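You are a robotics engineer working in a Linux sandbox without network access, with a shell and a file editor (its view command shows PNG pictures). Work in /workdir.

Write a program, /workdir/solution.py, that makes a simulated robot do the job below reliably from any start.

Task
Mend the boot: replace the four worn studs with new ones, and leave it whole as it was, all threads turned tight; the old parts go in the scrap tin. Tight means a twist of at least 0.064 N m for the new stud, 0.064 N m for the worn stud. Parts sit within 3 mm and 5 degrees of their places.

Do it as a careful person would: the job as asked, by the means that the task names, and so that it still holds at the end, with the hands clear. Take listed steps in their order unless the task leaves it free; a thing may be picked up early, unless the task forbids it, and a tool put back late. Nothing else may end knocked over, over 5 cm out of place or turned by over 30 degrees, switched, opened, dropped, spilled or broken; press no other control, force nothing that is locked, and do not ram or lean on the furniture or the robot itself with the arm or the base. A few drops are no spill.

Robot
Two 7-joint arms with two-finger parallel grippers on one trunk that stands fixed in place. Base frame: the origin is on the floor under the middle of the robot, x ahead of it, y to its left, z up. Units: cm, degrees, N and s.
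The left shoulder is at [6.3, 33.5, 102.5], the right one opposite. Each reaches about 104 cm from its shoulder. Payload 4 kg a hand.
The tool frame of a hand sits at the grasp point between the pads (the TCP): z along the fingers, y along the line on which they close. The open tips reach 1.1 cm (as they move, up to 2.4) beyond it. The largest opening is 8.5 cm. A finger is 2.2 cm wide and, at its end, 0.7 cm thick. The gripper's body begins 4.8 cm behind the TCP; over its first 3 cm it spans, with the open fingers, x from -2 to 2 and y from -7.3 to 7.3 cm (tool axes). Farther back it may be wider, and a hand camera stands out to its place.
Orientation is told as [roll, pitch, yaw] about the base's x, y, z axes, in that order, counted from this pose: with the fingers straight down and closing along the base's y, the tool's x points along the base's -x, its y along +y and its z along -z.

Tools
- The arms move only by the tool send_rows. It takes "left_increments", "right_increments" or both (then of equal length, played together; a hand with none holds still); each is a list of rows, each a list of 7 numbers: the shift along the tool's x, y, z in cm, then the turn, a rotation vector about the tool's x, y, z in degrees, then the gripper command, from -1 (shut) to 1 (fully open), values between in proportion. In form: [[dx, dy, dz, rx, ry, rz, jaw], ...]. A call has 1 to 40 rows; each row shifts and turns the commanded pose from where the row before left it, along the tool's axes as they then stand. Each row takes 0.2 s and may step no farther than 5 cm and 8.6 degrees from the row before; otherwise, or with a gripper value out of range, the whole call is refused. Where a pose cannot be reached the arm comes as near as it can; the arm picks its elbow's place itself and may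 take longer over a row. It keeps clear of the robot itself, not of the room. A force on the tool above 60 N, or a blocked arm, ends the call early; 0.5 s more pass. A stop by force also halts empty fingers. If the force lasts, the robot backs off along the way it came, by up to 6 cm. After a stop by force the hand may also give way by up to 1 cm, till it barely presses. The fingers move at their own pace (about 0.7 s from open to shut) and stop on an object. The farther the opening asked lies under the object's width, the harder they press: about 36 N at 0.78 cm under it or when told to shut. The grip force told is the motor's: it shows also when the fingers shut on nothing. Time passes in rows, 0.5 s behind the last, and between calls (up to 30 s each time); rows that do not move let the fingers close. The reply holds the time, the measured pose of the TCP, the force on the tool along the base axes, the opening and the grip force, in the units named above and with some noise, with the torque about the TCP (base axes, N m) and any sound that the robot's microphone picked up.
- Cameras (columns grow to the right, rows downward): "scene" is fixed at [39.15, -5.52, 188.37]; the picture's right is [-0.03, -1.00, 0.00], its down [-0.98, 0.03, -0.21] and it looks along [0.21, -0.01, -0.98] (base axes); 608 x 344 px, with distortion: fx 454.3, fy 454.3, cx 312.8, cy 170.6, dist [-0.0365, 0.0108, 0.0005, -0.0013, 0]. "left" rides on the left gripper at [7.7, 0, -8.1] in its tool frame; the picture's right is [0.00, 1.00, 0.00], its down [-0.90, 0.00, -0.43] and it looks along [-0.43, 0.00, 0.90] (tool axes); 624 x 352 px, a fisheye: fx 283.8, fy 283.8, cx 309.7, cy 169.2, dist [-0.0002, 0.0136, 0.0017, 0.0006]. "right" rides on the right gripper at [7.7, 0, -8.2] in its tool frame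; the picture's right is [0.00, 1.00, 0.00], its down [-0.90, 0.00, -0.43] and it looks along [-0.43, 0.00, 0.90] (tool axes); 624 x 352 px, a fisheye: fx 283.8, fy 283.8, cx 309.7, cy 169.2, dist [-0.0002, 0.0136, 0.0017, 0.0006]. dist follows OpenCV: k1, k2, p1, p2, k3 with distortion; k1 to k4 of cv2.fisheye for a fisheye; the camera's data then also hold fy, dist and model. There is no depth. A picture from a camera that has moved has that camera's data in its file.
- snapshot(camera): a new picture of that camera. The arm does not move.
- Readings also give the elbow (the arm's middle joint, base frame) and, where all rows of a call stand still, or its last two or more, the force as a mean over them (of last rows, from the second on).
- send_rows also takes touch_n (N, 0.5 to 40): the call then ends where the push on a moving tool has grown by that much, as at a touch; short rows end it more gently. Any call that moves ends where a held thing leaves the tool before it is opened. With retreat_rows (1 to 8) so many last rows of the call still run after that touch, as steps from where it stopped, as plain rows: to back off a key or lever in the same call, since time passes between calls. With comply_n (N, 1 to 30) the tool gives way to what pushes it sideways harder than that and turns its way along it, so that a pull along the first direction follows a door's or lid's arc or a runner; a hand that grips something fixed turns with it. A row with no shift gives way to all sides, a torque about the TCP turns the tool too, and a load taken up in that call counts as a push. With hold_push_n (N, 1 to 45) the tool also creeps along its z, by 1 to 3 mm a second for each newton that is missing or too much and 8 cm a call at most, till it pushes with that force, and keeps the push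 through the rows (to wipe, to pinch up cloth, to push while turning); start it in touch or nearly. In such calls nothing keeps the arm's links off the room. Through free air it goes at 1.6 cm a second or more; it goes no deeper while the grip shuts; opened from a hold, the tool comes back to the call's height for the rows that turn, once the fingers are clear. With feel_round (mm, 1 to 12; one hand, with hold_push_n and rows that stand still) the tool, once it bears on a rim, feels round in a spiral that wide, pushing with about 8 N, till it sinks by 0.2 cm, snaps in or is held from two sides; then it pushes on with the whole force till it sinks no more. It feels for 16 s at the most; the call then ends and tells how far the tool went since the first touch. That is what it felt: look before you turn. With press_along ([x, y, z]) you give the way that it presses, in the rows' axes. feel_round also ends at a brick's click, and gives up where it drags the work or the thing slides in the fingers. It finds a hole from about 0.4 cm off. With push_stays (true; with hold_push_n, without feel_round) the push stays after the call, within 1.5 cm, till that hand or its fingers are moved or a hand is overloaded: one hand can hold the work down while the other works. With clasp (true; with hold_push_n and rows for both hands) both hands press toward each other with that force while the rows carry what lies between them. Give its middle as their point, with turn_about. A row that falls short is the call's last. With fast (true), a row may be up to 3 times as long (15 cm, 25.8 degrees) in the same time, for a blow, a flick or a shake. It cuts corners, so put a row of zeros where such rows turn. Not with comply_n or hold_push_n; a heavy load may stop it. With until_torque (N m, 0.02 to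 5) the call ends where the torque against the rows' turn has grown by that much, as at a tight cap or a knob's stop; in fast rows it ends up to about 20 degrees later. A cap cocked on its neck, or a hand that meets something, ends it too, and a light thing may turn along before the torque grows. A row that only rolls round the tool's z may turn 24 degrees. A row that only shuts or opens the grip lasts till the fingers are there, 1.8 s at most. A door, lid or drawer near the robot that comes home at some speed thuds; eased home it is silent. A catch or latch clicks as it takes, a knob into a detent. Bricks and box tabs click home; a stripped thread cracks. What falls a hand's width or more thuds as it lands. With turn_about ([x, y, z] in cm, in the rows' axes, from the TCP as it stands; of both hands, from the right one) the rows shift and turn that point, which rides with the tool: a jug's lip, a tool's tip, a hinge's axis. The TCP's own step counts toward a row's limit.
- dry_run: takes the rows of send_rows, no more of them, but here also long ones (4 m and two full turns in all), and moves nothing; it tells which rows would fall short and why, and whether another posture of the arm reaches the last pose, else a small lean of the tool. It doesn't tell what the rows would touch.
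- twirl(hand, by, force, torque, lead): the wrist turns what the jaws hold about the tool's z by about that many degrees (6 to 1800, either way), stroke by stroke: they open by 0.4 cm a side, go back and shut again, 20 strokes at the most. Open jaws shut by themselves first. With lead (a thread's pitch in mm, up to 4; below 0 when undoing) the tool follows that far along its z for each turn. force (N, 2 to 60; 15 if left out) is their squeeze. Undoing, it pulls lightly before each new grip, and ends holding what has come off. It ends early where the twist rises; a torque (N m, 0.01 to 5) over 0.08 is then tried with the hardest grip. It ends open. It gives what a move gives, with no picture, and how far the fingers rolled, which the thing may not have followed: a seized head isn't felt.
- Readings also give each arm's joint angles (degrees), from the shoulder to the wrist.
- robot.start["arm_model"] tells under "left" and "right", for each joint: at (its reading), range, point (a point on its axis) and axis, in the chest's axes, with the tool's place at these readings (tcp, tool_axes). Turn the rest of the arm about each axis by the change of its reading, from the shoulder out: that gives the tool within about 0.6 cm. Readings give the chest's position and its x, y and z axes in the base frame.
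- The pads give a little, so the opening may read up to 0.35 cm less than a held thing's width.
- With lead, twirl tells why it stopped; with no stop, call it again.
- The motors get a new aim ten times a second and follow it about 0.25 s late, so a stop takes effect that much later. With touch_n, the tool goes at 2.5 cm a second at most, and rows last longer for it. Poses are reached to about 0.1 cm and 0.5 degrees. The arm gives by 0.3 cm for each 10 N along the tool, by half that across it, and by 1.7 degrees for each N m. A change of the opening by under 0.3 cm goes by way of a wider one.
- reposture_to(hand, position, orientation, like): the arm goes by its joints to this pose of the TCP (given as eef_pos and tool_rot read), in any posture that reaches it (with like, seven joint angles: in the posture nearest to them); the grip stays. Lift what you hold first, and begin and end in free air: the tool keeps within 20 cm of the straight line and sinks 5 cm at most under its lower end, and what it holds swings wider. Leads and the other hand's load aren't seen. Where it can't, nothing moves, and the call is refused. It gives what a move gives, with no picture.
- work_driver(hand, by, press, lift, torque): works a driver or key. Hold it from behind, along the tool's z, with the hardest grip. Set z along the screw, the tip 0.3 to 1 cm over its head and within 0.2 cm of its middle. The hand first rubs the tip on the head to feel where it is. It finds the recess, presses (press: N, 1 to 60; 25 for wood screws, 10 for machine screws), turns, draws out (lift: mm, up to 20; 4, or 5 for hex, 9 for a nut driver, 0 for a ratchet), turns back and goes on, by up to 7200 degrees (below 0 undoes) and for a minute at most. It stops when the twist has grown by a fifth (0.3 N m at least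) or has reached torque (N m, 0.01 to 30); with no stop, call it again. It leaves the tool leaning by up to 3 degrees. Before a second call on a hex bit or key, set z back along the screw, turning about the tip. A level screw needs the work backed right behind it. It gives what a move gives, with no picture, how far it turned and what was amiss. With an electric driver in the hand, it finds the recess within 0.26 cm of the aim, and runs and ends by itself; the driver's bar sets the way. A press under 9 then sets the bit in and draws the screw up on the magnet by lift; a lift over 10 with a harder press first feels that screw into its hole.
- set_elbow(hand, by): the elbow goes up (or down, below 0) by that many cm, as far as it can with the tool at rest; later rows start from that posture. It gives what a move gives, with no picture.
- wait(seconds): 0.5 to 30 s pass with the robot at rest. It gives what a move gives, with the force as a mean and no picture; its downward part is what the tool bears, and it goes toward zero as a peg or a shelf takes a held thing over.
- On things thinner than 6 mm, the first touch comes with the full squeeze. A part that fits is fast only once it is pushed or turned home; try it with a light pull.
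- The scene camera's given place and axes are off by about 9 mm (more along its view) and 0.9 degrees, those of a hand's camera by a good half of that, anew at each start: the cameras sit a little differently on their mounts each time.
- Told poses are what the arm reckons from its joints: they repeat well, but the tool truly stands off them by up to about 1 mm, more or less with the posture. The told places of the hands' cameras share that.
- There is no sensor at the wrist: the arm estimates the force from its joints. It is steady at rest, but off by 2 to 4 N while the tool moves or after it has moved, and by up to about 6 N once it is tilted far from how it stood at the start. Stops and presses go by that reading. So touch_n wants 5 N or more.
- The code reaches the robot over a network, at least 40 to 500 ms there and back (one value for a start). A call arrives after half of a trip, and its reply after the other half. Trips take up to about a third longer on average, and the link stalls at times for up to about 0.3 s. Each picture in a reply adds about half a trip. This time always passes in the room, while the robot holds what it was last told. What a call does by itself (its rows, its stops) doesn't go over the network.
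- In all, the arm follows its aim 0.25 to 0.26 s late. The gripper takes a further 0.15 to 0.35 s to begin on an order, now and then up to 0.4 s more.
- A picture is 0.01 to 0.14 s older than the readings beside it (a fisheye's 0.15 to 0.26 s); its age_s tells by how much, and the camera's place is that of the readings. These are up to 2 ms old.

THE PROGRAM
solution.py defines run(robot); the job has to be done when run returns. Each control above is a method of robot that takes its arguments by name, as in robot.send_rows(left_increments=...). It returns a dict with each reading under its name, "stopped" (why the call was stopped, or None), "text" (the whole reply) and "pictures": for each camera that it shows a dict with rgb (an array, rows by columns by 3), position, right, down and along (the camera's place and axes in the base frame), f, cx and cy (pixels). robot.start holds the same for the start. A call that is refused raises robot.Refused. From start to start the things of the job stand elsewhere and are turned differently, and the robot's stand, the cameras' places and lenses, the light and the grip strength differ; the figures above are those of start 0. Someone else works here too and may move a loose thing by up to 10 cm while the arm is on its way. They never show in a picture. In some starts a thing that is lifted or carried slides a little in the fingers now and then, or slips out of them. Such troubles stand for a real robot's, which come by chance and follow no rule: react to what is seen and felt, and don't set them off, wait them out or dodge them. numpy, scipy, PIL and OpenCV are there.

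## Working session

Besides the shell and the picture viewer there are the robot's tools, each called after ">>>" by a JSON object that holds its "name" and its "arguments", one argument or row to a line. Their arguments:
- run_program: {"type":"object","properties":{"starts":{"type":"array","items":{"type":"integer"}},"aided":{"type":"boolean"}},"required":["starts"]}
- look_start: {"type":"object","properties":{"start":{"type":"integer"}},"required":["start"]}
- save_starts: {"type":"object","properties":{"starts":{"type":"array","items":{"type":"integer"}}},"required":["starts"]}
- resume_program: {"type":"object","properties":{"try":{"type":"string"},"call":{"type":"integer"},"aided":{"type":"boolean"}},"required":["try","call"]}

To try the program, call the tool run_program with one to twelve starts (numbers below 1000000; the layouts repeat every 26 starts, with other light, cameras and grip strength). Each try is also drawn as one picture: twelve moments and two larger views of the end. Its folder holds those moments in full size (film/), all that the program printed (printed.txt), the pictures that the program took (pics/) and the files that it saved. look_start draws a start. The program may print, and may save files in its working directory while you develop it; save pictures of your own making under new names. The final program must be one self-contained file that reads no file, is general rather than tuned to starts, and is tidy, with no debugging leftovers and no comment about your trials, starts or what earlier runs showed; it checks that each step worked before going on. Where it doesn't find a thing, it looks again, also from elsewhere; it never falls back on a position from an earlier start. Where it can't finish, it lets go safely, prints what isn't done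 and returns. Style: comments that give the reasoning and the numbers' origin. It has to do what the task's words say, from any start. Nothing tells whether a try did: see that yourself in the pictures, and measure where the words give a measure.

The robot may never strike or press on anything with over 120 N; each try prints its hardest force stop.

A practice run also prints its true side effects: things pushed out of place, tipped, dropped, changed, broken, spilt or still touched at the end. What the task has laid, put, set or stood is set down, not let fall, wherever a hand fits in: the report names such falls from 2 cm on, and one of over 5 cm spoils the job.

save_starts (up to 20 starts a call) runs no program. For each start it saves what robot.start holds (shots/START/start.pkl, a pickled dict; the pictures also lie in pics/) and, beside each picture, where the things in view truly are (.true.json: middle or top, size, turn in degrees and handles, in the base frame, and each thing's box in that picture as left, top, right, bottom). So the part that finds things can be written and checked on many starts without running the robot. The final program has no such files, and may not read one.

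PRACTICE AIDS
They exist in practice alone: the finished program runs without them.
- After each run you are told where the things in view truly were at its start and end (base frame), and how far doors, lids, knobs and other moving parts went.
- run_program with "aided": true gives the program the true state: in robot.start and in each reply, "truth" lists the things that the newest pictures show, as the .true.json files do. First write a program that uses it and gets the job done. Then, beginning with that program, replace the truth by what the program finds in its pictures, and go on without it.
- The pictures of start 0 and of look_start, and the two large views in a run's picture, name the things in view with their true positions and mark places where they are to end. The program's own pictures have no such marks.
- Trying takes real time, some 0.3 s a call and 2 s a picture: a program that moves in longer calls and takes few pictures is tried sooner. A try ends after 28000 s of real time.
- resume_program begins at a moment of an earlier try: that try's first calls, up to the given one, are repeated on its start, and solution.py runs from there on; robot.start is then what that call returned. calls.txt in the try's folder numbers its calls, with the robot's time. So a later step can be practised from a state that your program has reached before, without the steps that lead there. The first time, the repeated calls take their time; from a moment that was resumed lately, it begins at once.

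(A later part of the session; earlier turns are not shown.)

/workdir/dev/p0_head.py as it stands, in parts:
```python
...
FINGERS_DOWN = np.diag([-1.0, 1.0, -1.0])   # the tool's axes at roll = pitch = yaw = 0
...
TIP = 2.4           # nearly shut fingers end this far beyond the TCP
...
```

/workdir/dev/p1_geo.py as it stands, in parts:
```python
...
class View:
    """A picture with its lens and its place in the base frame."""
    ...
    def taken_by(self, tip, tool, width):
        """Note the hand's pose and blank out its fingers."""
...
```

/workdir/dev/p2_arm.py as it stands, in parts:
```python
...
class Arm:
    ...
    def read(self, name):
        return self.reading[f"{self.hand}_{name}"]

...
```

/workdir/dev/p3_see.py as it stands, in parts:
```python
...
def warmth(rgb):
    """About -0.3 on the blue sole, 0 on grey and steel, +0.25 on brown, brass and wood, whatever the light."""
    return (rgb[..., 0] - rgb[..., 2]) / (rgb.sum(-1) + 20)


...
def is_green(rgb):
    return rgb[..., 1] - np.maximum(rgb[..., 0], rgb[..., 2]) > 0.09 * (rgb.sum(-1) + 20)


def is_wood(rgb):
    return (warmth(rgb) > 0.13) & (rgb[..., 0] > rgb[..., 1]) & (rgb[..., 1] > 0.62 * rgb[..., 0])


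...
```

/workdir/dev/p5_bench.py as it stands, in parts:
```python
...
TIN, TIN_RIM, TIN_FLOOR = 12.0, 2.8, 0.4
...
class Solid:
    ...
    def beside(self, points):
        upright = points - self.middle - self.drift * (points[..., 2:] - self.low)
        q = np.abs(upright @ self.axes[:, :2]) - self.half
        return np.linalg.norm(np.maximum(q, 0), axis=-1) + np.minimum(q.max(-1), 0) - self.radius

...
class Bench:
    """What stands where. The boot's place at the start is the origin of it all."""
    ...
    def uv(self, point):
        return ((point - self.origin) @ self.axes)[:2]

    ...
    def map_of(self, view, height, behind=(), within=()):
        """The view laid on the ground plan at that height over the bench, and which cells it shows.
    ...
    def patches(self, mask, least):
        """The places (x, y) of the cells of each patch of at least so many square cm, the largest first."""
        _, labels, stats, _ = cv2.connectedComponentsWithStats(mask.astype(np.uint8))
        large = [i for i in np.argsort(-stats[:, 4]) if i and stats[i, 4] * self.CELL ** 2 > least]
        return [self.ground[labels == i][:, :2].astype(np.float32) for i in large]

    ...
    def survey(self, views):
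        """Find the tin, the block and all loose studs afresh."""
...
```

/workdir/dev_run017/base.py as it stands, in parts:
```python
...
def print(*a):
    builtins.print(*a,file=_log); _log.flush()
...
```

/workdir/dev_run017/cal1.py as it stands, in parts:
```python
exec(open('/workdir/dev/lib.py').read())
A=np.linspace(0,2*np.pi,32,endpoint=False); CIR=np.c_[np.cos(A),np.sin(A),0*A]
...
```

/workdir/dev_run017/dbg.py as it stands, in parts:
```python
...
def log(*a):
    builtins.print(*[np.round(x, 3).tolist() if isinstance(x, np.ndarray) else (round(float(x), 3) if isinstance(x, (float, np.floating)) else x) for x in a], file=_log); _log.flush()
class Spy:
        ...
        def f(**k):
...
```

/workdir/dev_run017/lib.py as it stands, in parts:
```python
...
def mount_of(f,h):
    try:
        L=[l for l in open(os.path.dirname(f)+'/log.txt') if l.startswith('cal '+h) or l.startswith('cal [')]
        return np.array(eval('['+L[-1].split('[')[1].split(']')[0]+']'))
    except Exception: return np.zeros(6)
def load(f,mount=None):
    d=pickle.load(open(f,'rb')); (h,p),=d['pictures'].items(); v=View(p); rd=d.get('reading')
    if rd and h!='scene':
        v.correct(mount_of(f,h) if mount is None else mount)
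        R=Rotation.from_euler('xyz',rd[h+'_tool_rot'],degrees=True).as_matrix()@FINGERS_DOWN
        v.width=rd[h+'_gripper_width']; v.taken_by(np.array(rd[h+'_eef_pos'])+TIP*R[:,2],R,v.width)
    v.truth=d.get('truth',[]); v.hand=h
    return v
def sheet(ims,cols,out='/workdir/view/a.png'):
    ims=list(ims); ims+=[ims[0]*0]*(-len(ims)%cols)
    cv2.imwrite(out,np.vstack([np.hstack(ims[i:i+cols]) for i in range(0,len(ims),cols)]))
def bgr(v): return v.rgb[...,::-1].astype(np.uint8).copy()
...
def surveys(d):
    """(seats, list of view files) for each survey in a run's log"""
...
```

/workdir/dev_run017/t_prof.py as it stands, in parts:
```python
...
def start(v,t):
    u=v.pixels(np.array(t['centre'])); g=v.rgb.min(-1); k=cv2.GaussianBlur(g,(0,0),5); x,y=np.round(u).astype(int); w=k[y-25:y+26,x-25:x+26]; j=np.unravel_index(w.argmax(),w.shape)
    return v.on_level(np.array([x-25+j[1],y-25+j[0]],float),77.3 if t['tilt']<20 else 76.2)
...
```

View /workdir/runs/018_start122/film.png

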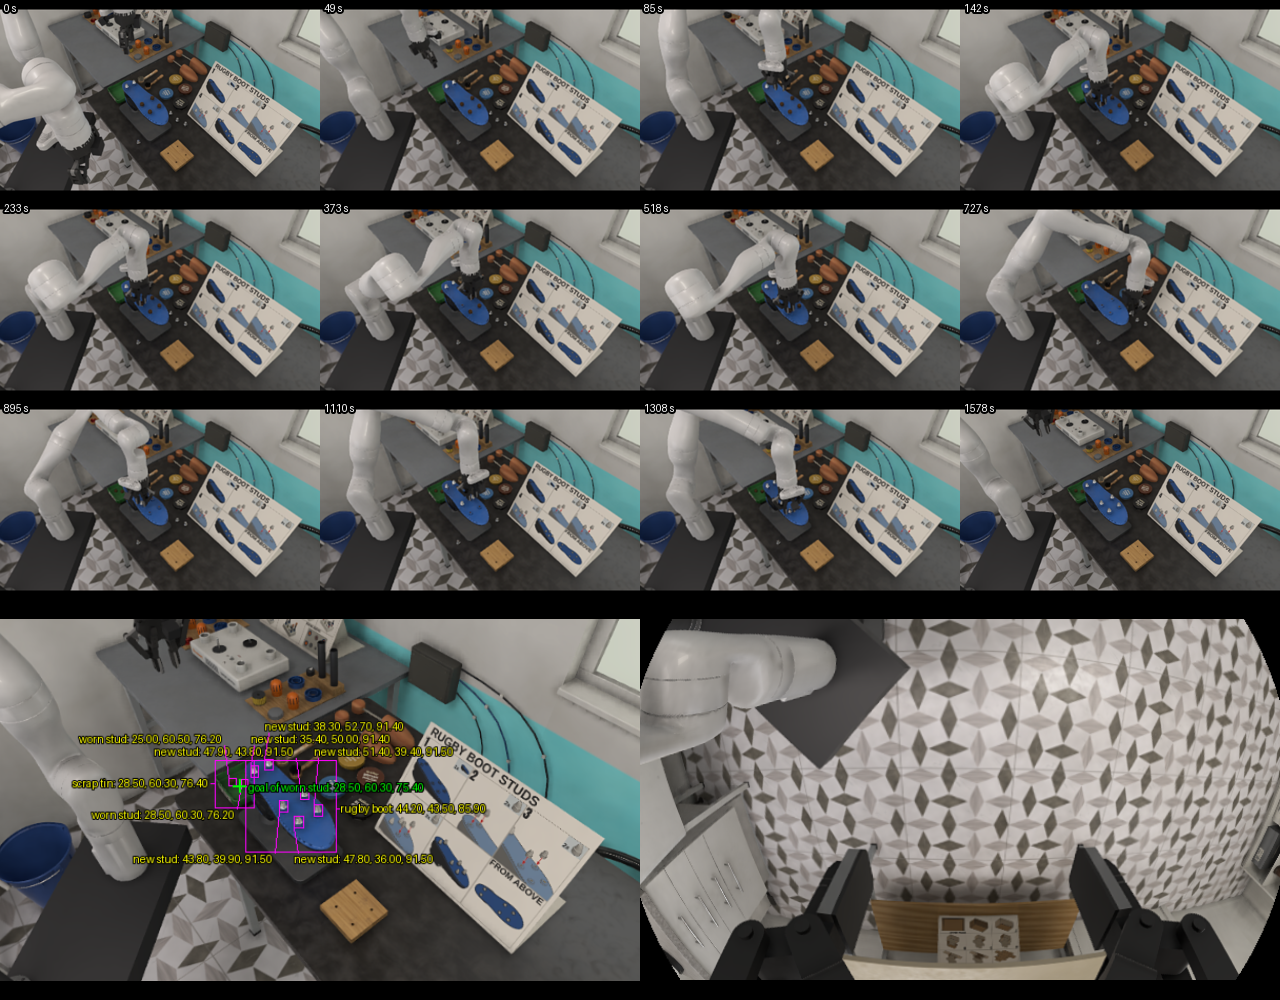

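```bash
cd /workdir; cat > /tmp/t122.py <<'EOF'
exec(open('/workdir/dev/lib.py').read())
d='runs/018_start122'
S=surveys(d)
seats,F=S[0]
print(F)
B=Bench(seats)
L=[l for l in open(d+'/log.txt') if l.startswith('cal ')]
m=np.array(eval('['+L[0].split('[')[1].split(']')[0]+']'))
V=[load(f,m) for f in F]
ims=[]
for v in V:
    rgb,sh=B.map_of(v,TIN_RIM,B.boot)
    g=is_green(rgb)&sh
    print([(round(len(c)*B.CELL**2),np.round(cv2.minAreaRect(c)[1],1)) for c in B.patches(g,10)])
    im=bgr(v); im2=im.copy(); im2[is_green(v.rgb)]=(0,255,0); ims.append(cv2.resize(im,None,fx=.5,fy=.5)); ims.append(cv2.resize(im2,None,fx=.5,fy=.5))
sheet(ims,4)
EOF
python3 /tmp/t122.py
```

```text
['runs/018_start122/v0019.pkl', 'runs/018_start122/v0021.pkl', 'runs/018_start122/v0023.pkl', 'runs/018_start122/v0025.pkl', 'runs/018_start122/v0027.pkl', 'runs/018_start122/v0029.pkl', 'runs/018_start122/v0031.pkl', 'runs/018_start122/v0033.pkl']
[(21, array([ 2.8, 13.5]))]
[(13, array([2. , 9.4]))]
[(22, array([11.8, 11. ])), (17, array([5.4, 5.9]))]
[(52, array([12.1, 12.4]))]
[(27, array([ 5.2, 13.9]))]
[(72, array([ 7.3, 15.7]))]
[(31, array([ 3.9, 10.7]))]
[]
```

View /workdir/view/a.png

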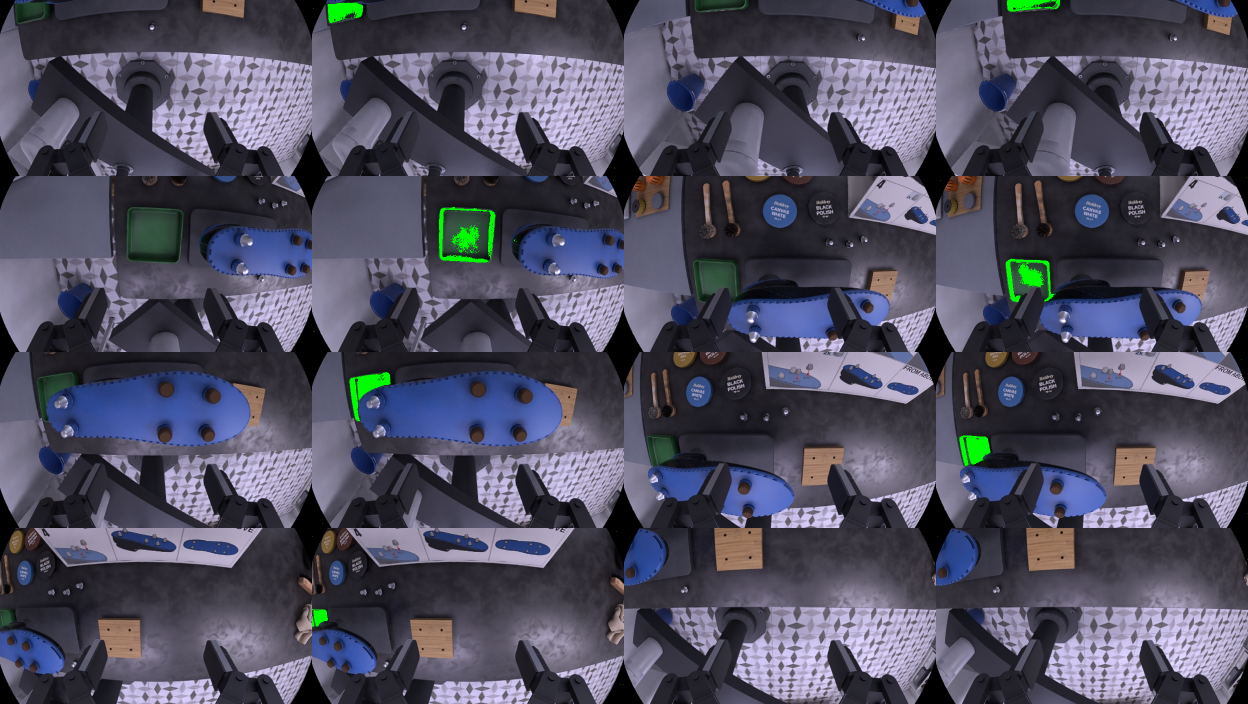

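```bash
cd /workdir; cat > /tmp/cast.py <<'EOF'
exec(open('/workdir/dev/lib.py').read())
from multiprocessing import Pool
def one(d):
    try:
        S=surveys(d)
    except Exception as e: return None
    if not S: return None
    seats,F=S[0]; B=Bench(seats); V=[load(f) for f in F]
    B.survey(V)
    px=[];fing=[];tin=[];sole=[];wood=[]
    for v in V:
        rgb,sh=B.map_of(v,0,B.boot)
        u,w=np.moveaxis(B.uv(B.ground.reshape(-1,3)) if 0 else ((B.ground-B.origin)@B.axes)[...,:2],-1,0)
        px.append(rgb[sh&(u>8)&(u<20)&(w>-12)&(w<8)])
        core=cv2.erode(v.hidden,np.ones((15,15)))>0
        fing.append(v.rgb[core])
        if B.tin is not None:
            rgb,sh=B.map_of(v,0.4,B.boot); tin.append(rgb[sh&(B.tin.beside(B.ground)<-1.5)])
        if B.block is not None:
            rgb,sh=B.map_of(v,1.8,B.boot); wood.append(rgb[sh&(B.block.beside(B.ground)<-1.5)])
    b=np.median(np.vstack(px),0); f=np.median(np.vstack(fing),0)
    t=np.vstack(tin) if tin else np.zeros((1,3)); wd=np.vstack(wood) if wood else np.zeros((1,3))
    gr=(t[:,1]-np.maximum(t[:,0],t[:,2]))/(t.sum(-1)+20)
    return f"{d[5:]:14s} {V[0].hand[0]} bench {b.round(0)} r/g {b[0]/b[1]:.2f} b/g {b[2]/b[1]:.2f} | fing {f[0]/f[1]:.2f} {f[2]/f[1]:.2f} | green {np.percentile(gr,10):.2f} {np.median(gr):.2f} | wood {np.median(warmth(wd)):.2f} {is_wood(wd).mean():.2f}", b[2]/b[0]
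D=sorted(glob.glob('runs/01[5-8]_*'))
with Pool(8) as p:
    R=[r for r in p.map(one,D) if r]
for s,_ in sorted(R,key=lambda r:r[1]): print(s)
EOF
nproc; python3 /tmp/cast.py
```

```text
2
016_start18    l bench [76. 68. 57.] r/g 1.12 b/g 0.84 | fing 1.04 0.88 | green 0.12 0.15 | wood 0.24 1.00
015_start54    r bench [69. 61. 54.] r/g 1.12 b/g 0.88 | fing 1.05 0.89 | green 0.14 0.17 | wood 0.24 0.99
017_start107   r bench [78. 70. 63.] r/g 1.12 b/g 0.91 | fing 1.11 0.93 | green 0.11 0.14 | wood 0.23 0.99
016_start30    r bench [78. 70. 63.] r/g 1.10 b/g 0.90 | fing 1.07 0.93 | green 0.13 0.16 | wood 0.22 1.00
018_start118   r bench [80. 73. 65.] r/g 1.09 b/g 0.89 | fing 1.03 0.93 | green 0.11 0.17 | wood 0.22 0.99
015_start30    r bench [79. 72. 64.] r/g 1.10 b/g 0.90 | fing 1.07 0.92 | green 0.13 0.16 | wood 0.22 1.00
018_start114   r bench [74. 69. 61.] r/g 1.07 b/g 0.88 | fing 1.00 0.93 | green 0.15 0.18 | wood 0.21 1.00
015_start42    r bench [94. 87. 78.] r/g 1.08 b/g 0.90 | fing 1.02 0.96 | green 0.15 0.18 | wood 0.21 1.00
017_start100   r bench [68. 64. 57.] r/g 1.05 b/g 0.89 | fing 1.04 0.89 | green 0.11 0.16 | wood 0.22 1.00
017_start103   r bench [63. 60. 54.] r/g 1.05 b/g 0.90 | fing 0.98 0.96 | green 0.11 0.18 | wood 0.21 0.99
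018_start119   r bench [63. 57. 54.] r/g 1.11 b/g 0.94 | fing 1.07 0.97 | green 0.11 0.16 | wood 0.22 1.00
017_start110   r bench [82. 76. 70.] r/g 1.07 b/g 0.92 | fing 1.03 0.93 | green 0.13 0.16 | wood 0.21 1.00
018_start120   r bench [82. 74. 70.] r/g 1.10 b/g 0.94 | fing 1.02 1.02 | green 0.14 0.18 | wood 0.20 0.99
015_start40    r bench [74. 68. 64.] r/g 1.09 b/g 0.94 | fing 1.05 0.93 | green 0.08 0.17 | wood 0.21 0.99
017_start105   r bench [86. 79. 74.] r/g 1.09 b/g 0.93 | fing 1.03 0.97 | green 0.12 0.16 | wood 0.21 0.99
015_start43    r bench [85. 79. 73.] r/g 1.08 b/g 0.93 | fing 1.02 0.98 | green 0.14 0.17 | wood 0.21 1.00
017_start101   r bench [77. 71. 66.] r/g 1.08 b/g 0.94 | fing 1.05 0.95 | green 0.13 0.16 | wood 0.22 0.99
016_start20    r bench [76. 72. 66.] r/g 1.07 b/g 0.93 | fing 1.02 0.96 | green 0.13 0.17 | wood 0.21 1.00
015_start32    r bench [73. 68. 63.] r/g 1.07 b/g 0.93 | fing 1.04 0.92 | green 0.14 0.17 | wood 0.21 0.99
016_start5     r bench [77. 72. 68.] r/g 1.07 b/g 0.94 | fing 1.00 1.02 | green 0.13 0.16 | wood 0.20 1.00
018_start112   r bench [75. 71. 66.] r/g 1.05 b/g 0.93 | fing 1.00 0.92 | green 0.14 0.17 | wood 0.20 0.99
018_start113   r bench [77. 73. 69.] r/g 1.05 b/g 0.93 | fing 1.01 0.96 | green 0.13 0.16 | wood 0.21 0.99
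016_start22    r bench [74. 70. 66.] r/g 1.05 b/g 0.94 | fing 0.98 0.97 | green 0.10 0.17 | wood 0.20 0.99
017_start106   r bench [75. 71. 67.] r/g 1.06 b/g 0.95 | fing 1.03 0.97 | green 0.15 0.17 | wood 0.20 1.00
017_start104   r bench [91. 87. 82.] r/g 1.04 b/g 0.94 | fing 0.98 1.02 | green 0.15 0.17 | wood 0.19 1.00
015_start35    r bench [89. 85. 81.] r/g 1.04 b/g 0.94 | fing 1.00 1.00 | green 0.10 0.17 | wood 0.19 0.99
018_start115   l bench [63. 62. 58.] r/g 1.02 b/g 0.93 | fing 0.95 0.98 | green 0.15 0.17 | wood 0.19 0.99
016_start63    r bench [74. 71. 68.] r/g 1.05 b/g 0.96 | fing 1.00 0.98 | green 0.16 0.18 | wood 0.20 1.00
015_start63    r bench [72. 69. 66.] r/g 1.04 b/g 0.96 | fing 1.00 0.98 | green 0.15 0.18 | wood 0.20 1.00
017_start108   r bench [82. 79. 76.] r/g 1.03 b/g 0.96 | fing 1.01 0.99 | green 0.14 0.17 | wood 0.19 1.00
018_start121   r bench [73. 70. 69.] r/g 1.05 b/g 0.99 | fing 1.02 1.00 | green 0.15 0.18 | wood 0.19 1.00
016_start8     r bench [64. 61. 60.] r/g 1.03 b/g 0.97 | fing 0.98 1.00 | green 0.14 0.17 | wood 0.19 0.99
017_start102   l bench [69. 67. 65.] r/g 1.03 b/g 0.97 | fing 1.00 0.98 | green 0.11 0.17 | wood 0.19 0.99
015_start29    r bench [76. 73. 72.] r/g 1.05 b/g 0.99 | fing 1.02 0.98 | green 0.11 0.16 | wood 0.19 1.00
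016_start29    r bench [79. 76. 75.] r/g 1.04 b/g 0.98 | fing 1.02 0.98 | green 0.11 0.16 | wood 0.19 1.00
018_start123   r bench [83. 81. 79.] r/g 1.02 b/g 0.97 | fing 0.98 1.02 | green 0.15 0.17 | wood 0.18 1.00
016_start21    r bench [69. 67. 65.] r/g 1.02 b/g 0.97 | fing 1.00 1.00 | green 0.11 0.16 | wood 0.19 0.99
018_start116   r bench [66. 64. 63.] r/g 1.04 b/g 0.99 | fing 1.04 0.98 | green 0.12 0.17 | wood 0.19 0.99
017_start109   r bench [78. 78. 76.] r/g 1.01 b/g 0.97 | fing 0.98 0.95 | green 0.14 0.17 | wood 0.18 0.99
016_start13    r bench [68. 66. 66.] r/g 1.04 b/g 1.00 | fing 1.02 1.00 | green 0.14 0.17 | wood 0.18 1.00
017_start111   l bench [67. 67. 65.] r/g 1.01 b/g 0.98 | fing 0.98 0.98 | green 0.11 0.16 | wood 0.18 1.00
018_start117   r bench [76. 75. 75.] r/g 1.01 b/g 0.99 | fing 1.00 1.00 | green 0.14 0.17 | wood 0.18 0.99
016_start24    l bench [66. 66. 66.] r/g 1.00 b/g 0.99 | fing 0.95 1.02 | green 0.09 0.16 | wood 0.17 1.00
015_start75    r bench [62. 63. 64.] r/g 0.99 b/g 1.01 | fing 0.96 1.00 | green 0.14 0.17 | wood 0.17 1.00
015_start88    r bench [79. 78. 81.] r/g 1.00 b/g 1.03 | fing 1.00 1.03 | green 0.13 0.15 | wood 0.17 1.00
016_start59    l bench [66. 67. 70.] r/g 0.98 b/g 1.04 | fing 0.95 1.05 | green 0.10 0.15 | wood 0.16 0.88
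018_start122   l bench [70. 65. 77.] r/g 1.07 b/g 1.18 | fing 1.02 1.25 | green 0.00 0.00 | wood 0.14 0.86
```

```bash
cd /workdir; ls shots | tr '\n' ' '; cat > /tmp/cast2.py <<'EOF'
exec(open('/workdir/dev/lib.py').read())
def fingers(d,h):
    s=pickle.load(open(d,'rb')); v=View(s['pictures'][h])
    R=Rotation.from_euler('xyz',s[h+'_tool_rot'],degrees=True).as_matrix()@FINGERS_DOWN
    v.taken_by(np.array(s[h+'_eef_pos'])+TIP*R[:,2],R,s[h+'_gripper_width'])
    core=cv2.erode(v.hidden,np.ones((11,11)))>0
    px=v.rgb[core]; px=px[px.sum(1)<np.percentile(px.sum(1),80)]; f=px.mean(0)
    return f
rows=[]
seen=set()
for d in sorted(glob.glob('shots/*/start.pkl'))+sorted(glob.glob('runs/01[5-9]*/start.pkl')):
    n=int(''.join(c for c in d.split('/')[1].split('_')[-1] if c.isdigit()))
    if n in seen: continue
    seen.add(n)
    for h in ('left','right'):
        f=fingers(d,h); rows.append((n,h[0],f[0]/f[1],f[2]/f[1],f[1]))
rows.sort(key=lambda r:r[3])
A=np.array([r[2:] for r in rows]); print(len(A),A.mean(0),A.std(0))
for r in rows[:6]+rows[-8:]: print(r[0],r[1],np.round(r[2:],2))
rows.sort(key=lambda r:r[2]); print()
for r in rows[:5]+rows[-5:]: print(r[0],r[1],np.round(r[2:],2))
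rows.sort(key=lambda r:r[4]); print()
for r in rows[:4]+rows[-4:]: print(r[0],r[1],np.round(r[2:],2))
EOF
python3 /tmp/cast2.py
```

```text
0 1 10 11 12 13 14 15 16 17 18 19 2 20 21 22 23 24 25 26 27 3 33 4 44 5 6 7 8 9 132 [ 1.013  0.961 58.76 ] [ 0.047  0.046 10.819]
100 r [ 1.06  0.88 52.23]
107 l [ 1.15  0.88 49.18]
18 l [ 1.03  0.89 47.31]
54 l [ 1.04  0.89 77.88]
107 r [ 1.14  0.89 66.07]
101 l [ 1.12  0.9  62.56]
5 r [ 0.99  1.02 58.95]
24 l [ 0.9   1.02 59.12]
7 r [ 0.98  1.03 62.35]
59 l [ 0.93  1.03 55.89]
9 l [ 0.96  1.04 73.18]
24 r [ 0.99  1.04 57.14]
7 l [ 0.91  1.04 65.69]
122 l [ 0.97  1.25 47.79]

24 l [ 0.9   1.02 59.12]
75 l [ 0.9   1.02 53.32]
7 l [ 0.91  1.04 65.69]
111 l [ 0.92  0.99 72.72]
44 l [ 0.92  1.02 57.92]
11 r [ 1.09  0.91 49.59]
30 r [ 1.1   0.9  63.37]
101 l [ 1.12  0.9  62.56]
107 r [ 1.14  0.89 66.07]
107 l [ 1.15  0.88 49.18]

112 r [ 1.03  0.92 33.9 ]
42 l [ 1.06  0.93 34.17]
8 l [ 1.05  0.96 34.61]
102 l [ 1.02  0.96 35.15]
23 l [ 0.99  0.91 79.89]
113 r [ 1.04  0.94 80.29]
25 l [ 1.05  0.94 80.66]
25 r [  0.96   0.98 103.43]
```

```bash
cd /workdir; cat > /tmp/cast3.py <<'EOF'
exec(open('/workdir/dev/lib.py').read())
def fing(v):
    core=cv2.erode(v.hidden,np.ones((11,11)))>0
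    px=v.rgb[core]; px=px[px.sum(1)<np.percentile(px.sum(1),80)]; f=px.mean(0)
    return f
for d in ('runs/018_start122','runs/017_start107','runs/018_start117'):
    F=sorted(glob.glob(d+'/v*.pkl'))[1::9]
    print(d)
    print(' '.join(f"{f[0]/f[1]:.2f}/{f[2]/f[1]:.2f}/{f[1]:.0f}" for f in (fing(v) for v in map(load,F) if v.hand!='scene')))
ims=[]
for d in ('runs/018_start122','shots/25','runs/017_start107'):
    s=pickle.load(open(d+'/start.pkl','rb'))
    for h in ('left','right','scene'): ims.append(cv2.resize(s['pictures'][h]['rgb'][...,::-1],(416,235)))
sheet(ims,3)
EOF
python3 /tmp/cast3.py
```

```text
runs/018_start122
1.04/1.21/56 1.04/1.26/37 1.03/1.26/36 1.03/1.27/38 1.00/1.24/26 1.02/1.36/28 0.98/1.19/28 1.05/1.26/28 1.03/1.27/36 1.04/1.32/26 1.05/1.25/31 1.03/1.24/48
runs/017_start107
1.13/0.89/53 1.11/0.92/51 1.07/0.98/56 1.11/0.93/46 1.10/0.94/38 1.11/0.92/50 1.14/0.88/42 1.10/0.95/42 1.06/0.99/64 1.12/0.92/46 1.11/0.91/48 1.13/0.90/41 1.11/0.92/50 1.13/0.90/57 1.05/1.01/57
runs/018_start117
0.99/1.00/51 1.00/0.99/44 0.96/1.06/66 1.00/1.00/36 1.05/0.94/51 1.01/0.97/47 0.99/0.99/36 1.01/1.00/44 0.99/0.98/27 0.99/1.01/40 1.01/0.98/44 1.01/0.97/35 1.00/0.99/47
```

View /workdir/view/a.png

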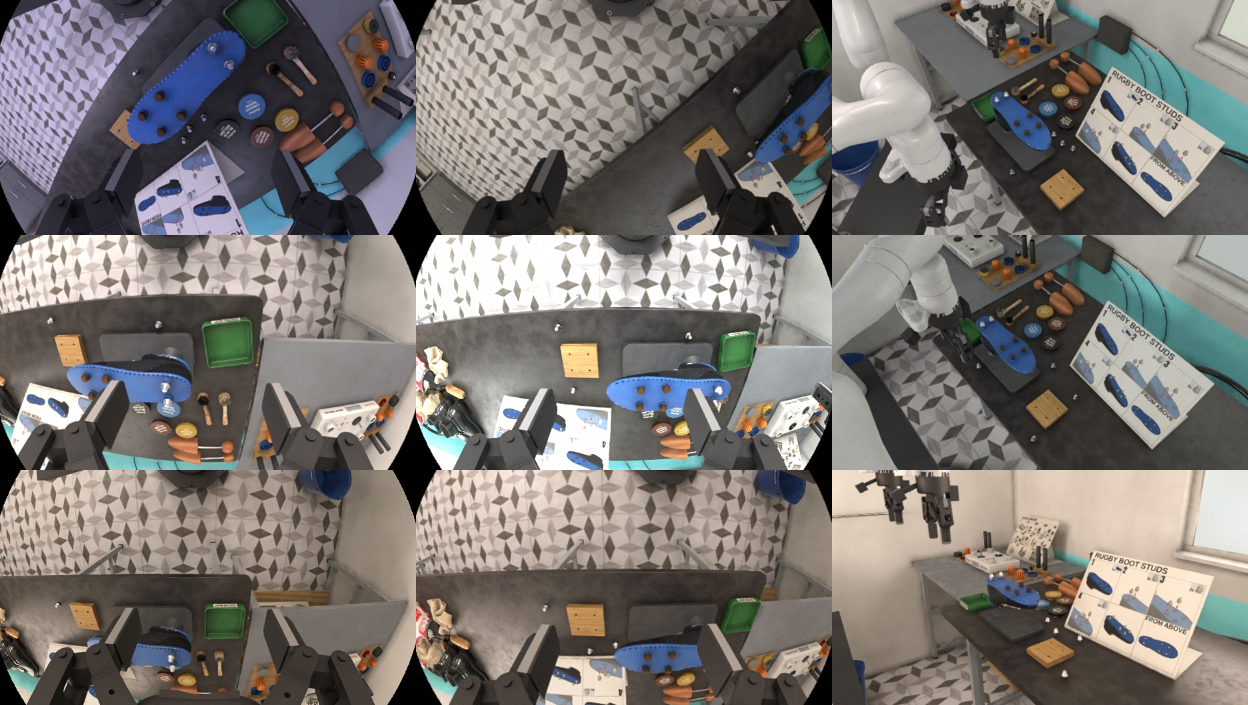

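>>> {"name": "save_starts", "arguments": {
  "starts": [1000,1001,1002,1003,1004,1005,1006,1007,1008,1009,1010,1011,1012,1013,1014,1015,1016,1017,1018,1019]
}}

```text
shots/1000: start.pkl, pics/000_scene.true.json, pics/000_right.true.json, pics/000_left.true.json
shots/1001: start.pkl, pics/000_scene.true.json, pics/000_right.true.json, pics/000_left.true.json
shots/1002: start.pkl, pics/000_scene.true.json, pics/000_right.true.json, pics/000_left.true.json
shots/1003: start.pkl, pics/000_scene.true.json, pics/000_right.true.json, pics/000_left.true.json
shots/1004: start.pkl, pics/000_scene.true.json, pics/000_right.true.json, pics/000_left.true.json
shots/1005: start.pkl, pics/000_scene.true.json, pics/000_right.true.json, pics/000_left.true.json
shots/1006: start.pkl, pics/000_scene.true.json, pics/000_right.true.json, pics/000_left.true.json
shots/1007: start.pkl, pics/000_scene.true.json, pics/000_right.true.json, pics/000_left.true.json
shots/1008: start.pkl, pics/000_scene.true.json, pics/000_right.true.json, pics/000_left.true.json
shots/1009: start.pkl, pics/000_scene.true.json, pics/000_right.true.json, pics/000_left.true.json
shots/1010: start.pkl, pics/000_scene.true.json, pics/000_right.true.json, pics/000_left.true.json
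shots/1011: start.pkl, pics/000_scene.true.json, pics/000_right.true.json, pics/000_left.true.json
shots/1012: start.pkl, pics/000_scene.true.json, pics/000_right.true.json, pics/000_left.true.json
shots/1013: start.pkl, pics/000_scene.true.json, pics/000_right.true.json, pics/000_left.true.json
shots/1014: start.pkl, pics/000_scene.true.json, pics/000_right.true.json, pics/000_left.true.json
shots/1015: start.pkl, pics/000_scene.true.json, pics/000_right.true.json, pics/000_left.true.json
shots/1016: start.pkl, pics/000_scene.true.json, pics/000_right.true.json, pics/000_left.true.json
shots/1017: start.pkl, pics/000_scene.true.json, pics/000_right.true.json, pics/000_left.true.json
shots/1018: start.pkl, pics/000_scene.true.json, pics/000_right.true.json, pics/000_left.true.json
shots/1019: start.pkl, pics/000_scene.true.json, pics/000_right.true.json, pics/000_left.true.json
```

```bash
df -h /workdir | tail -1; du -sh /workdir/runs /workdir/shots
```

```text
/dev/vda        252G   11G   71G  13% /
8.7G	/workdir/runs
142M	/workdir/shots
```

>>> {"name": "save_starts", "arguments": {
  "starts": [1020,1021,1022,1023,1024,1025,1026,1027,1028,1029,1030,1031,1032,1033,1034,1035,1036,1037,1038,1039]
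}}

```text
shots/1020: start.pkl, pics/000_scene.true.json, pics/000_right.true.json, pics/000_left.true.json
shots/1021: start.pkl, pics/000_scene.true.json, pics/000_right.true.json, pics/000_left.true.json
shots/1022: start.pkl, pics/000_scene.true.json, pics/000_right.true.json, pics/000_left.true.json
shots/1023: start.pkl, pics/000_scene.true.json, pics/000_right.true.json, pics/000_left.true.json
shots/1024: start.pkl, pics/000_scene.true.json, pics/000_right.true.json, pics/000_left.true.json
shots/1025: start.pkl, pics/000_scene.true.json, pics/000_right.true.json, pics/000_left.true.json
shots/1026: start.pkl, pics/000_scene.true.json, pics/000_right.true.json, pics/000_left.true.json
shots/1027: start.pkl, pics/000_scene.true.json, pics/000_right.true.json, pics/000_left.true.json
shots/1028: start.pkl, pics/000_scene.true.json, pics/000_right.true.json, pics/000_left.true.json
shots/1029: start.pkl, pics/000_scene.true.json, pics/000_right.true.json, pics/000_left.true.json
shots/1030: start.pkl, pics/000_scene.true.json, pics/000_right.true.json, pics/000_left.true.json
shots/1031: start.pkl, pics/000_scene.true.json, pics/000_right.true.json, pics/000_left.true.json
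shots/1032: start.pkl, pics/000_scene.true.json, pics/000_right.true.json, pics/000_left.true.json
shots/1033: start.pkl, pics/000_scene.true.json, pics/000_right.true.json, pics/000_left.true.json
shots/1034: start.pkl, pics/000_scene.true.json, pics/000_right.true.json, pics/000_left.true.json
shots/1035: start.pkl, pics/000_scene.true.json, pics/000_right.true.json, pics/000_left.true.json
shots/1036: start.pkl, pics/000_scene.true.json, pics/000_right.true.json, pics/000_left.true.json
shots/1037: start.pkl, pics/000_scene.true.json, pics/000_right.true.json, pics/000_left.true.json
shots/1038: start.pkl, pics/000_scene.true.json, pics/000_right.true.json, pics/000_left.true.json
shots/1039: start.pkl, pics/000_scene.true.json, pics/000_right.true.json, pics/000_left.true.json
```

>>> {"name": "save_starts", "arguments": {
  "starts": [1040,1041,1042,1043,1044,1045,1046,1047,1048,1049,1050,1051,1052,1053,1054,1055,1056,1057,1058,1059]
}}

```text
shots/1040: start.pkl, pics/000_scene.true.json, pics/000_right.true.json, pics/000_left.true.json
shots/1041: start.pkl, pics/000_scene.true.json, pics/000_right.true.json, pics/000_left.true.json
shots/1042: start.pkl, pics/000_scene.true.json, pics/000_right.true.json, pics/000_left.true.json
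shots/1043: start.pkl, pics/000_scene.true.json, pics/000_right.true.json, pics/000_left.true.json
shots/1044: start.pkl, pics/000_scene.true.json, pics/000_right.true.json, pics/000_left.true.json
shots/1045: start.pkl, pics/000_scene.true.json, pics/000_right.true.json, pics/000_left.true.json
shots/1046: start.pkl, pics/000_scene.true.json, pics/000_right.true.json, pics/000_left.true.json
shots/1047: start.pkl, pics/000_scene.true.json, pics/000_right.true.json, pics/000_left.true.json
shots/1048: start.pkl, pics/000_scene.true.json, pics/000_right.true.json, pics/000_left.true.json
shots/1049: start.pkl, pics/000_scene.true.json, pics/000_right.true.json, pics/000_left.true.json
shots/1050: start.pkl, pics/000_scene.true.json, pics/000_right.true.json, pics/000_left.true.json
shots/1051: start.pkl, pics/000_scene.true.json, pics/000_right.true.json, pics/000_left.true.json
shots/1052: start.pkl, pics/000_scene.true.json, pics/000_right.true.json, pics/000_left.true.json
shots/1053: start.pkl, pics/000_scene.true.json, pics/000_right.true.json, pics/000_left.true.json
shots/1054: start.pkl, pics/000_scene.true.json, pics/000_right.true.json, pics/000_left.true.json
shots/1055: start.pkl, pics/000_scene.true.json, pics/000_right.true.json, pics/000_left.true.json
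shots/1056: start.pkl, pics/000_scene.true.json, pics/000_right.true.json, pics/000_left.true.json
shots/1057: start.pkl, pics/000_scene.true.json, pics/000_right.true.json, pics/000_left.true.json
shots/1058: start.pkl, pics/000_scene.true.json, pics/000_right.true.json, pics/000_left.true.json
shots/1059: start.pkl, pics/000_scene.true.json, pics/000_right.true.json, pics/000_left.true.json
```

>>> {"name": "save_starts", "arguments": {
  "starts": [1060,1061,1062,1063,1064,1065,1066,1067,1068,1069,1070,1071,1072,1073,1074,1075,1076,1077,1078,1079]
}}

```text
shots/1060: start.pkl, pics/000_scene.true.json, pics/000_right.true.json, pics/000_left.true.json
shots/1061: start.pkl, pics/000_scene.true.json, pics/000_right.true.json, pics/000_left.true.json
shots/1062: start.pkl, pics/000_scene.true.json, pics/000_right.true.json, pics/000_left.true.json
shots/1063: start.pkl, pics/000_scene.true.json, pics/000_right.true.json, pics/000_left.true.json
shots/1064: start.pkl, pics/000_scene.true.json, pics/000_right.true.json, pics/000_left.true.json
shots/1065: start.pkl, pics/000_scene.true.json, pics/000_right.true.json, pics/000_left.true.json
shots/1066: start.pkl, pics/000_scene.true.json, pics/000_right.true.json, pics/000_left.true.json
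shots/1067: start.pkl, pics/000_scene.true.json, pics/000_right.true.json, pics/000_left.true.json
shots/1068: start.pkl, pics/000_scene.true.json, pics/000_right.true.json, pics/000_left.true.json
shots/1069: start.pkl, pics/000_scene.true.json, pics/000_right.true.json, pics/000_left.true.json
shots/1070: start.pkl, pics/000_scene.true.json, pics/000_right.true.json, pics/000_left.true.json
shots/1071: start.pkl, pics/000_scene.true.json, pics/000_right.true.json, pics/000_left.true.json
shots/1072: start.pkl, pics/000_scene.true.json, pics/000_right.true.json, pics/000_left.true.json
shots/1073: start.pkl, pics/000_scene.true.json, pics/000_right.true.json, pics/000_left.true.json
shots/1074: start.pkl, pics/000_scene.true.json, pics/000_right.true.json, pics/000_left.true.json
shots/1075: start.pkl, pics/000_scene.true.json, pics/000_right.true.json, pics/000_left.true.json
shots/1076: start.pkl, pics/000_scene.true.json, pics/000_right.true.json, pics/000_left.true.json
shots/1077: start.pkl, pics/000_scene.true.json, pics/000_right.true.json, pics/000_left.true.json
shots/1078: start.pkl, pics/000_scene.true.json, pics/000_right.true.json, pics/000_left.true.json
shots/1079: start.pkl, pics/000_scene.true.json, pics/000_right.true.json, pics/000_left.true.json
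```

>>> {"name": "save_starts", "arguments": {
  "starts": [1080,1081,1082,1083,1084,1085,1086,1087,1088,1089,1090,1091,1092,1093,1094,1095,1096,1097,1098,1099]
}}

```text
shots/1080: start.pkl, pics/000_scene.true.json, pics/000_right.true.json, pics/000_left.true.json
shots/1081: start.pkl, pics/000_scene.true.json, pics/000_right.true.json, pics/000_left.true.json
shots/1082: start.pkl, pics/000_scene.true.json, pics/000_right.true.json, pics/000_left.true.json
shots/1083: start.pkl, pics/000_scene.true.json, pics/000_right.true.json, pics/000_left.true.json
shots/1084: start.pkl, pics/000_scene.true.json, pics/000_right.true.json, pics/000_left.true.json
shots/1085: start.pkl, pics/000_scene.true.json, pics/000_right.true.json, pics/000_left.true.json
shots/1086: start.pkl, pics/000_scene.true.json, pics/000_right.true.json, pics/000_left.true.json
shots/1087: start.pkl, pics/000_scene.true.json, pics/000_right.true.json, pics/000_left.true.json
shots/1088: start.pkl, pics/000_scene.true.json, pics/000_right.true.json, pics/000_left.true.json
shots/1089: start.pkl, pics/000_scene.true.json, pics/000_right.true.json, pics/000_left.true.json
shots/1090: start.pkl, pics/000_scene.true.json, pics/000_right.true.json, pics/000_left.true.json
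shots/1091: start.pkl, pics/000_scene.true.json, pics/000_right.true.json, pics/000_left.true.json
shots/1092: start.pkl, pics/000_scene.true.json, pics/000_right.true.json, pics/000_left.true.json
shots/1093: start.pkl, pics/000_scene.true.json, pics/000_right.true.json, pics/000_left.true.json
shots/1094: start.pkl, pics/000_scene.true.json, pics/000_right.true.json, pics/000_left.true.json
shots/1095: start.pkl, pics/000_scene.true.json, pics/000_right.true.json, pics/000_left.true.json
shots/1096: start.pkl, pics/000_scene.true.json, pics/000_right.true.json, pics/000_left.true.json
shots/1097: start.pkl, pics/000_scene.true.json, pics/000_right.true.json, pics/000_left.true.json
shots/1098: start.pkl, pics/000_scene.true.json, pics/000_right.true.json, pics/000_left.true.json
shots/1099: start.pkl, pics/000_scene.true.json, pics/000_right.true.json, pics/000_left.true.json
```

```bash
cd /workdir; cat > /tmp/cast2.py <<'EOF'
exec(open('/workdir/dev/lib.py').read())
def fingers(d,h):
    s=pickle.load(open(d,'rb')); v=View(s['pictures'][h])
    R=Rotation.from_euler('xyz',s[h+'_tool_rot'],degrees=True).as_matrix()@FINGERS_DOWN
    v.taken_by(np.array(s[h+'_eef_pos'])+TIP*R[:,2],R,s[h+'_gripper_width'])
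    core=cv2.erode(v.hidden,np.ones((11,11)))>0
    px=v.rgb[core]; px=px[px.sum(1)<np.percentile(px.sum(1),80)]; f=px.mean(0)
    g=v.rgb.mean(-1); noise=1.48*np.median(np.abs((g-cv2.GaussianBlur(g,(0,0),1.5))[core]))
    e=lambda s:np.percentile(np.abs(cv2.Laplacian(cv2.GaussianBlur(g,(0,0),s),cv2.CV_32F))[40:300,100:520],99)
    return f,noise,e(0.6)/e(2.0),(v.rgb.max(-1)>250).mean()
rows=[]
seen=set()
for d in sorted(glob.glob('shots/*/start.pkl'))+sorted(glob.glob('runs/01[5-9]*/start.pkl')):
    n=int(''.join(c for c in d.split('/')[1].split('_')[-1] if c.isdigit()))
    if n in seen: continue
    seen.add(n)
    for h in ('left','right'):
        f,no,sh,sat=fingers(d,h); rows.append((n,h[0],f[0]/f[1],f[2]/f[1],f[1],no,sh,sat))
A=np.array([r[2:] for r in rows]); print(len(A),A.mean(0),A.std(0))
for k,name in enumerate(['r/g','b/g','bright','noise','sharp','sat']):
    rows.sort(key=lambda r:r[2+k]); print(name,' '.join(f"{r[0]}{r[1]}:{r[2+k]:.2f}" for r in rows[:7]),'...',' '.join(f"{r[0]}{r[1]}:{r[2+k]:.2f}" for r in rows[-9:]))
EOF
python3 /tmp/cast2.py
```

```text
332 [ 1.008  0.962 59.361  2.314  4.207  0.006] [ 0.046  0.042 10.471  0.614  0.807  0.019]
r/g 24l:0.90 75l:0.90 1003l:0.91 1007r:0.91 7l:0.91 1085r:0.91 1027l:0.91 ... 1043l:1.10 1017r:1.10 1024r:1.10 1059r:1.11 101l:1.12 1008l:1.13 107r:1.14 1067l:1.15 107l:1.15
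b/g 1059r:0.86 1049l:0.87 100r:0.88 107l:0.88 1072l:0.88 1087l:0.88 1005r:0.88 ... 1097l:1.04 1027r:1.04 7l:1.04 1006l:1.05 1006r:1.05 1088r:1.05 1046r:1.06 1097r:1.08 122l:1.25
bright 112r:33.90 42l:34.17 8l:34.61 102l:35.15 1077l:36.15 40r:38.47 1055r:39.24 ... 113r:80.29 25l:80.66 1016r:80.77 1003l:80.89 1078l:83.40 1098l:84.75 1062r:86.34 1030l:96.88 25r:103.43
noise 42l:1.08 33l:1.13 1073l:1.14 102l:1.17 1032l:1.26 1059r:1.28 3l:1.29 ... 1042l:3.54 1071r:3.58 1002r:3.58 110l:3.63 23l:3.66 1034l:3.75 113l:3.80 1011l:3.81 1054r:3.86
sharp 1087l:2.64 1097r:2.69 9r:2.77 108r:2.78 111r:2.78 1079l:2.84 116l:2.84 ... 1028l:5.77 109l:5.80 5l:5.81 40l:5.83 1098r:5.94 1019l:6.03 88l:6.05 15l:6.08 59l:6.22
sat 1087l:0.00 1097r:0.00 111r:0.00 1036l:0.00 1077l:0.00 1052r:0.00 1030r:0.00 ... 0r:0.06 1030l:0.06 1047l:0.07 1079r:0.08 1047r:0.09 1049r:0.09 1041r:0.09 1011r:0.10 25r:0.21
```

```bash
cd /workdir; cat /tmp/tidy.py | head -20; cp -r dev dev_run018; cat > /tmp/cast4.py <<'EOF'
exec(open('/workdir/dev/lib.py').read())
def cast(d,h):
    s=pickle.load(open(d+'/start.pkl','rb')); v=View(s['pictures'][h])
    R=Rotation.from_euler('xyz',s[h+'_tool_rot'],degrees=True).as_matrix()@FINGERS_DOWN
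    v.taken_by(np.array(s[h+'_eef_pos'])+TIP*R[:,2],R,s[h+'_gripper_width'])
    f=v.rgb[cv2.erode(v.hidden,np.ones((11,11)))>0]+1
    a=np.median(f/f[:,1:2],axis=0)
    px=f[f.sum(1)<np.percentile(f.sum(1),80)].mean(0)
    return a,px/px[1]
rows=[]
for d in sorted(glob.glob('runs/01[5-8]_*')):
    try: S=surveys(d)
    except Exception: continue
    if not S: continue
    seats,F=S[0]; B=Bench(seats); V=[load(f) for f in F]; px=[]
    for v in V:
        rgb,sh=B.map_of(v,0,B.boot); u,w=np.moveaxis(((B.ground-B.origin)@B.axes)[...,:2],-1,0)
        px.append(rgb[sh&(u>8)&(u<20)&(w>-12)&(w<8)])
    b=np.median(np.vstack(px),0); b=b/b[1]; a,m=cast(d,V[0].hand)
    rows.append([*b[::2],*a[::2],*(b/a)[::2],*m[::2],*(b/m)[::2]])
A=np.array(rows); print('bench, median, bench/median, mean, bench/mean'); print(A.mean(0)); print(A.std(0)); print(A.min(0)); print(A.max(0))
C=np.array([cast(d,h)[0][::2] for d in glob.glob('shots/*') for h in ('left','right')]); print(C.mean(0),C.std(0),C.min(0),C.max(0))
EOF
python3 /tmp/cast4.py
```

```text
def sub(f,a,b):
    f={'3':'dev/p3_see.py','4':'dev/p4_stud.py','5':'dev/p5_bench.py','6':'dev/p6_plan.py','7':'dev/p7_job.py','1':'dev/p1_geo.py','2':'dev/p2_arm.py','0':'dev/p0_head.py'}[f]
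    s=open(f).read(); assert s.count(a)==1,(f,a[:60],s.count(a)); open(f,'w').write(s.replace(a,b))
bench, median, bench/median, mean, bench/mean
[1.054 0.951 1.028 0.966 1.026 0.985 1.017 0.963 1.038 0.988]
[0.035 0.053 0.03  0.053 0.017 0.024 0.048 0.055 0.035 0.026]
[0.982 0.843 0.972 0.868 0.989 0.93  0.898 0.879 0.976 0.92 ]
[1.123 1.185 1.104 1.229 1.057 1.024 1.142 1.242 1.114 1.041]
[1.017 0.968] [0.036 0.038] [0.932 0.868] [1.131 1.07 ]
```

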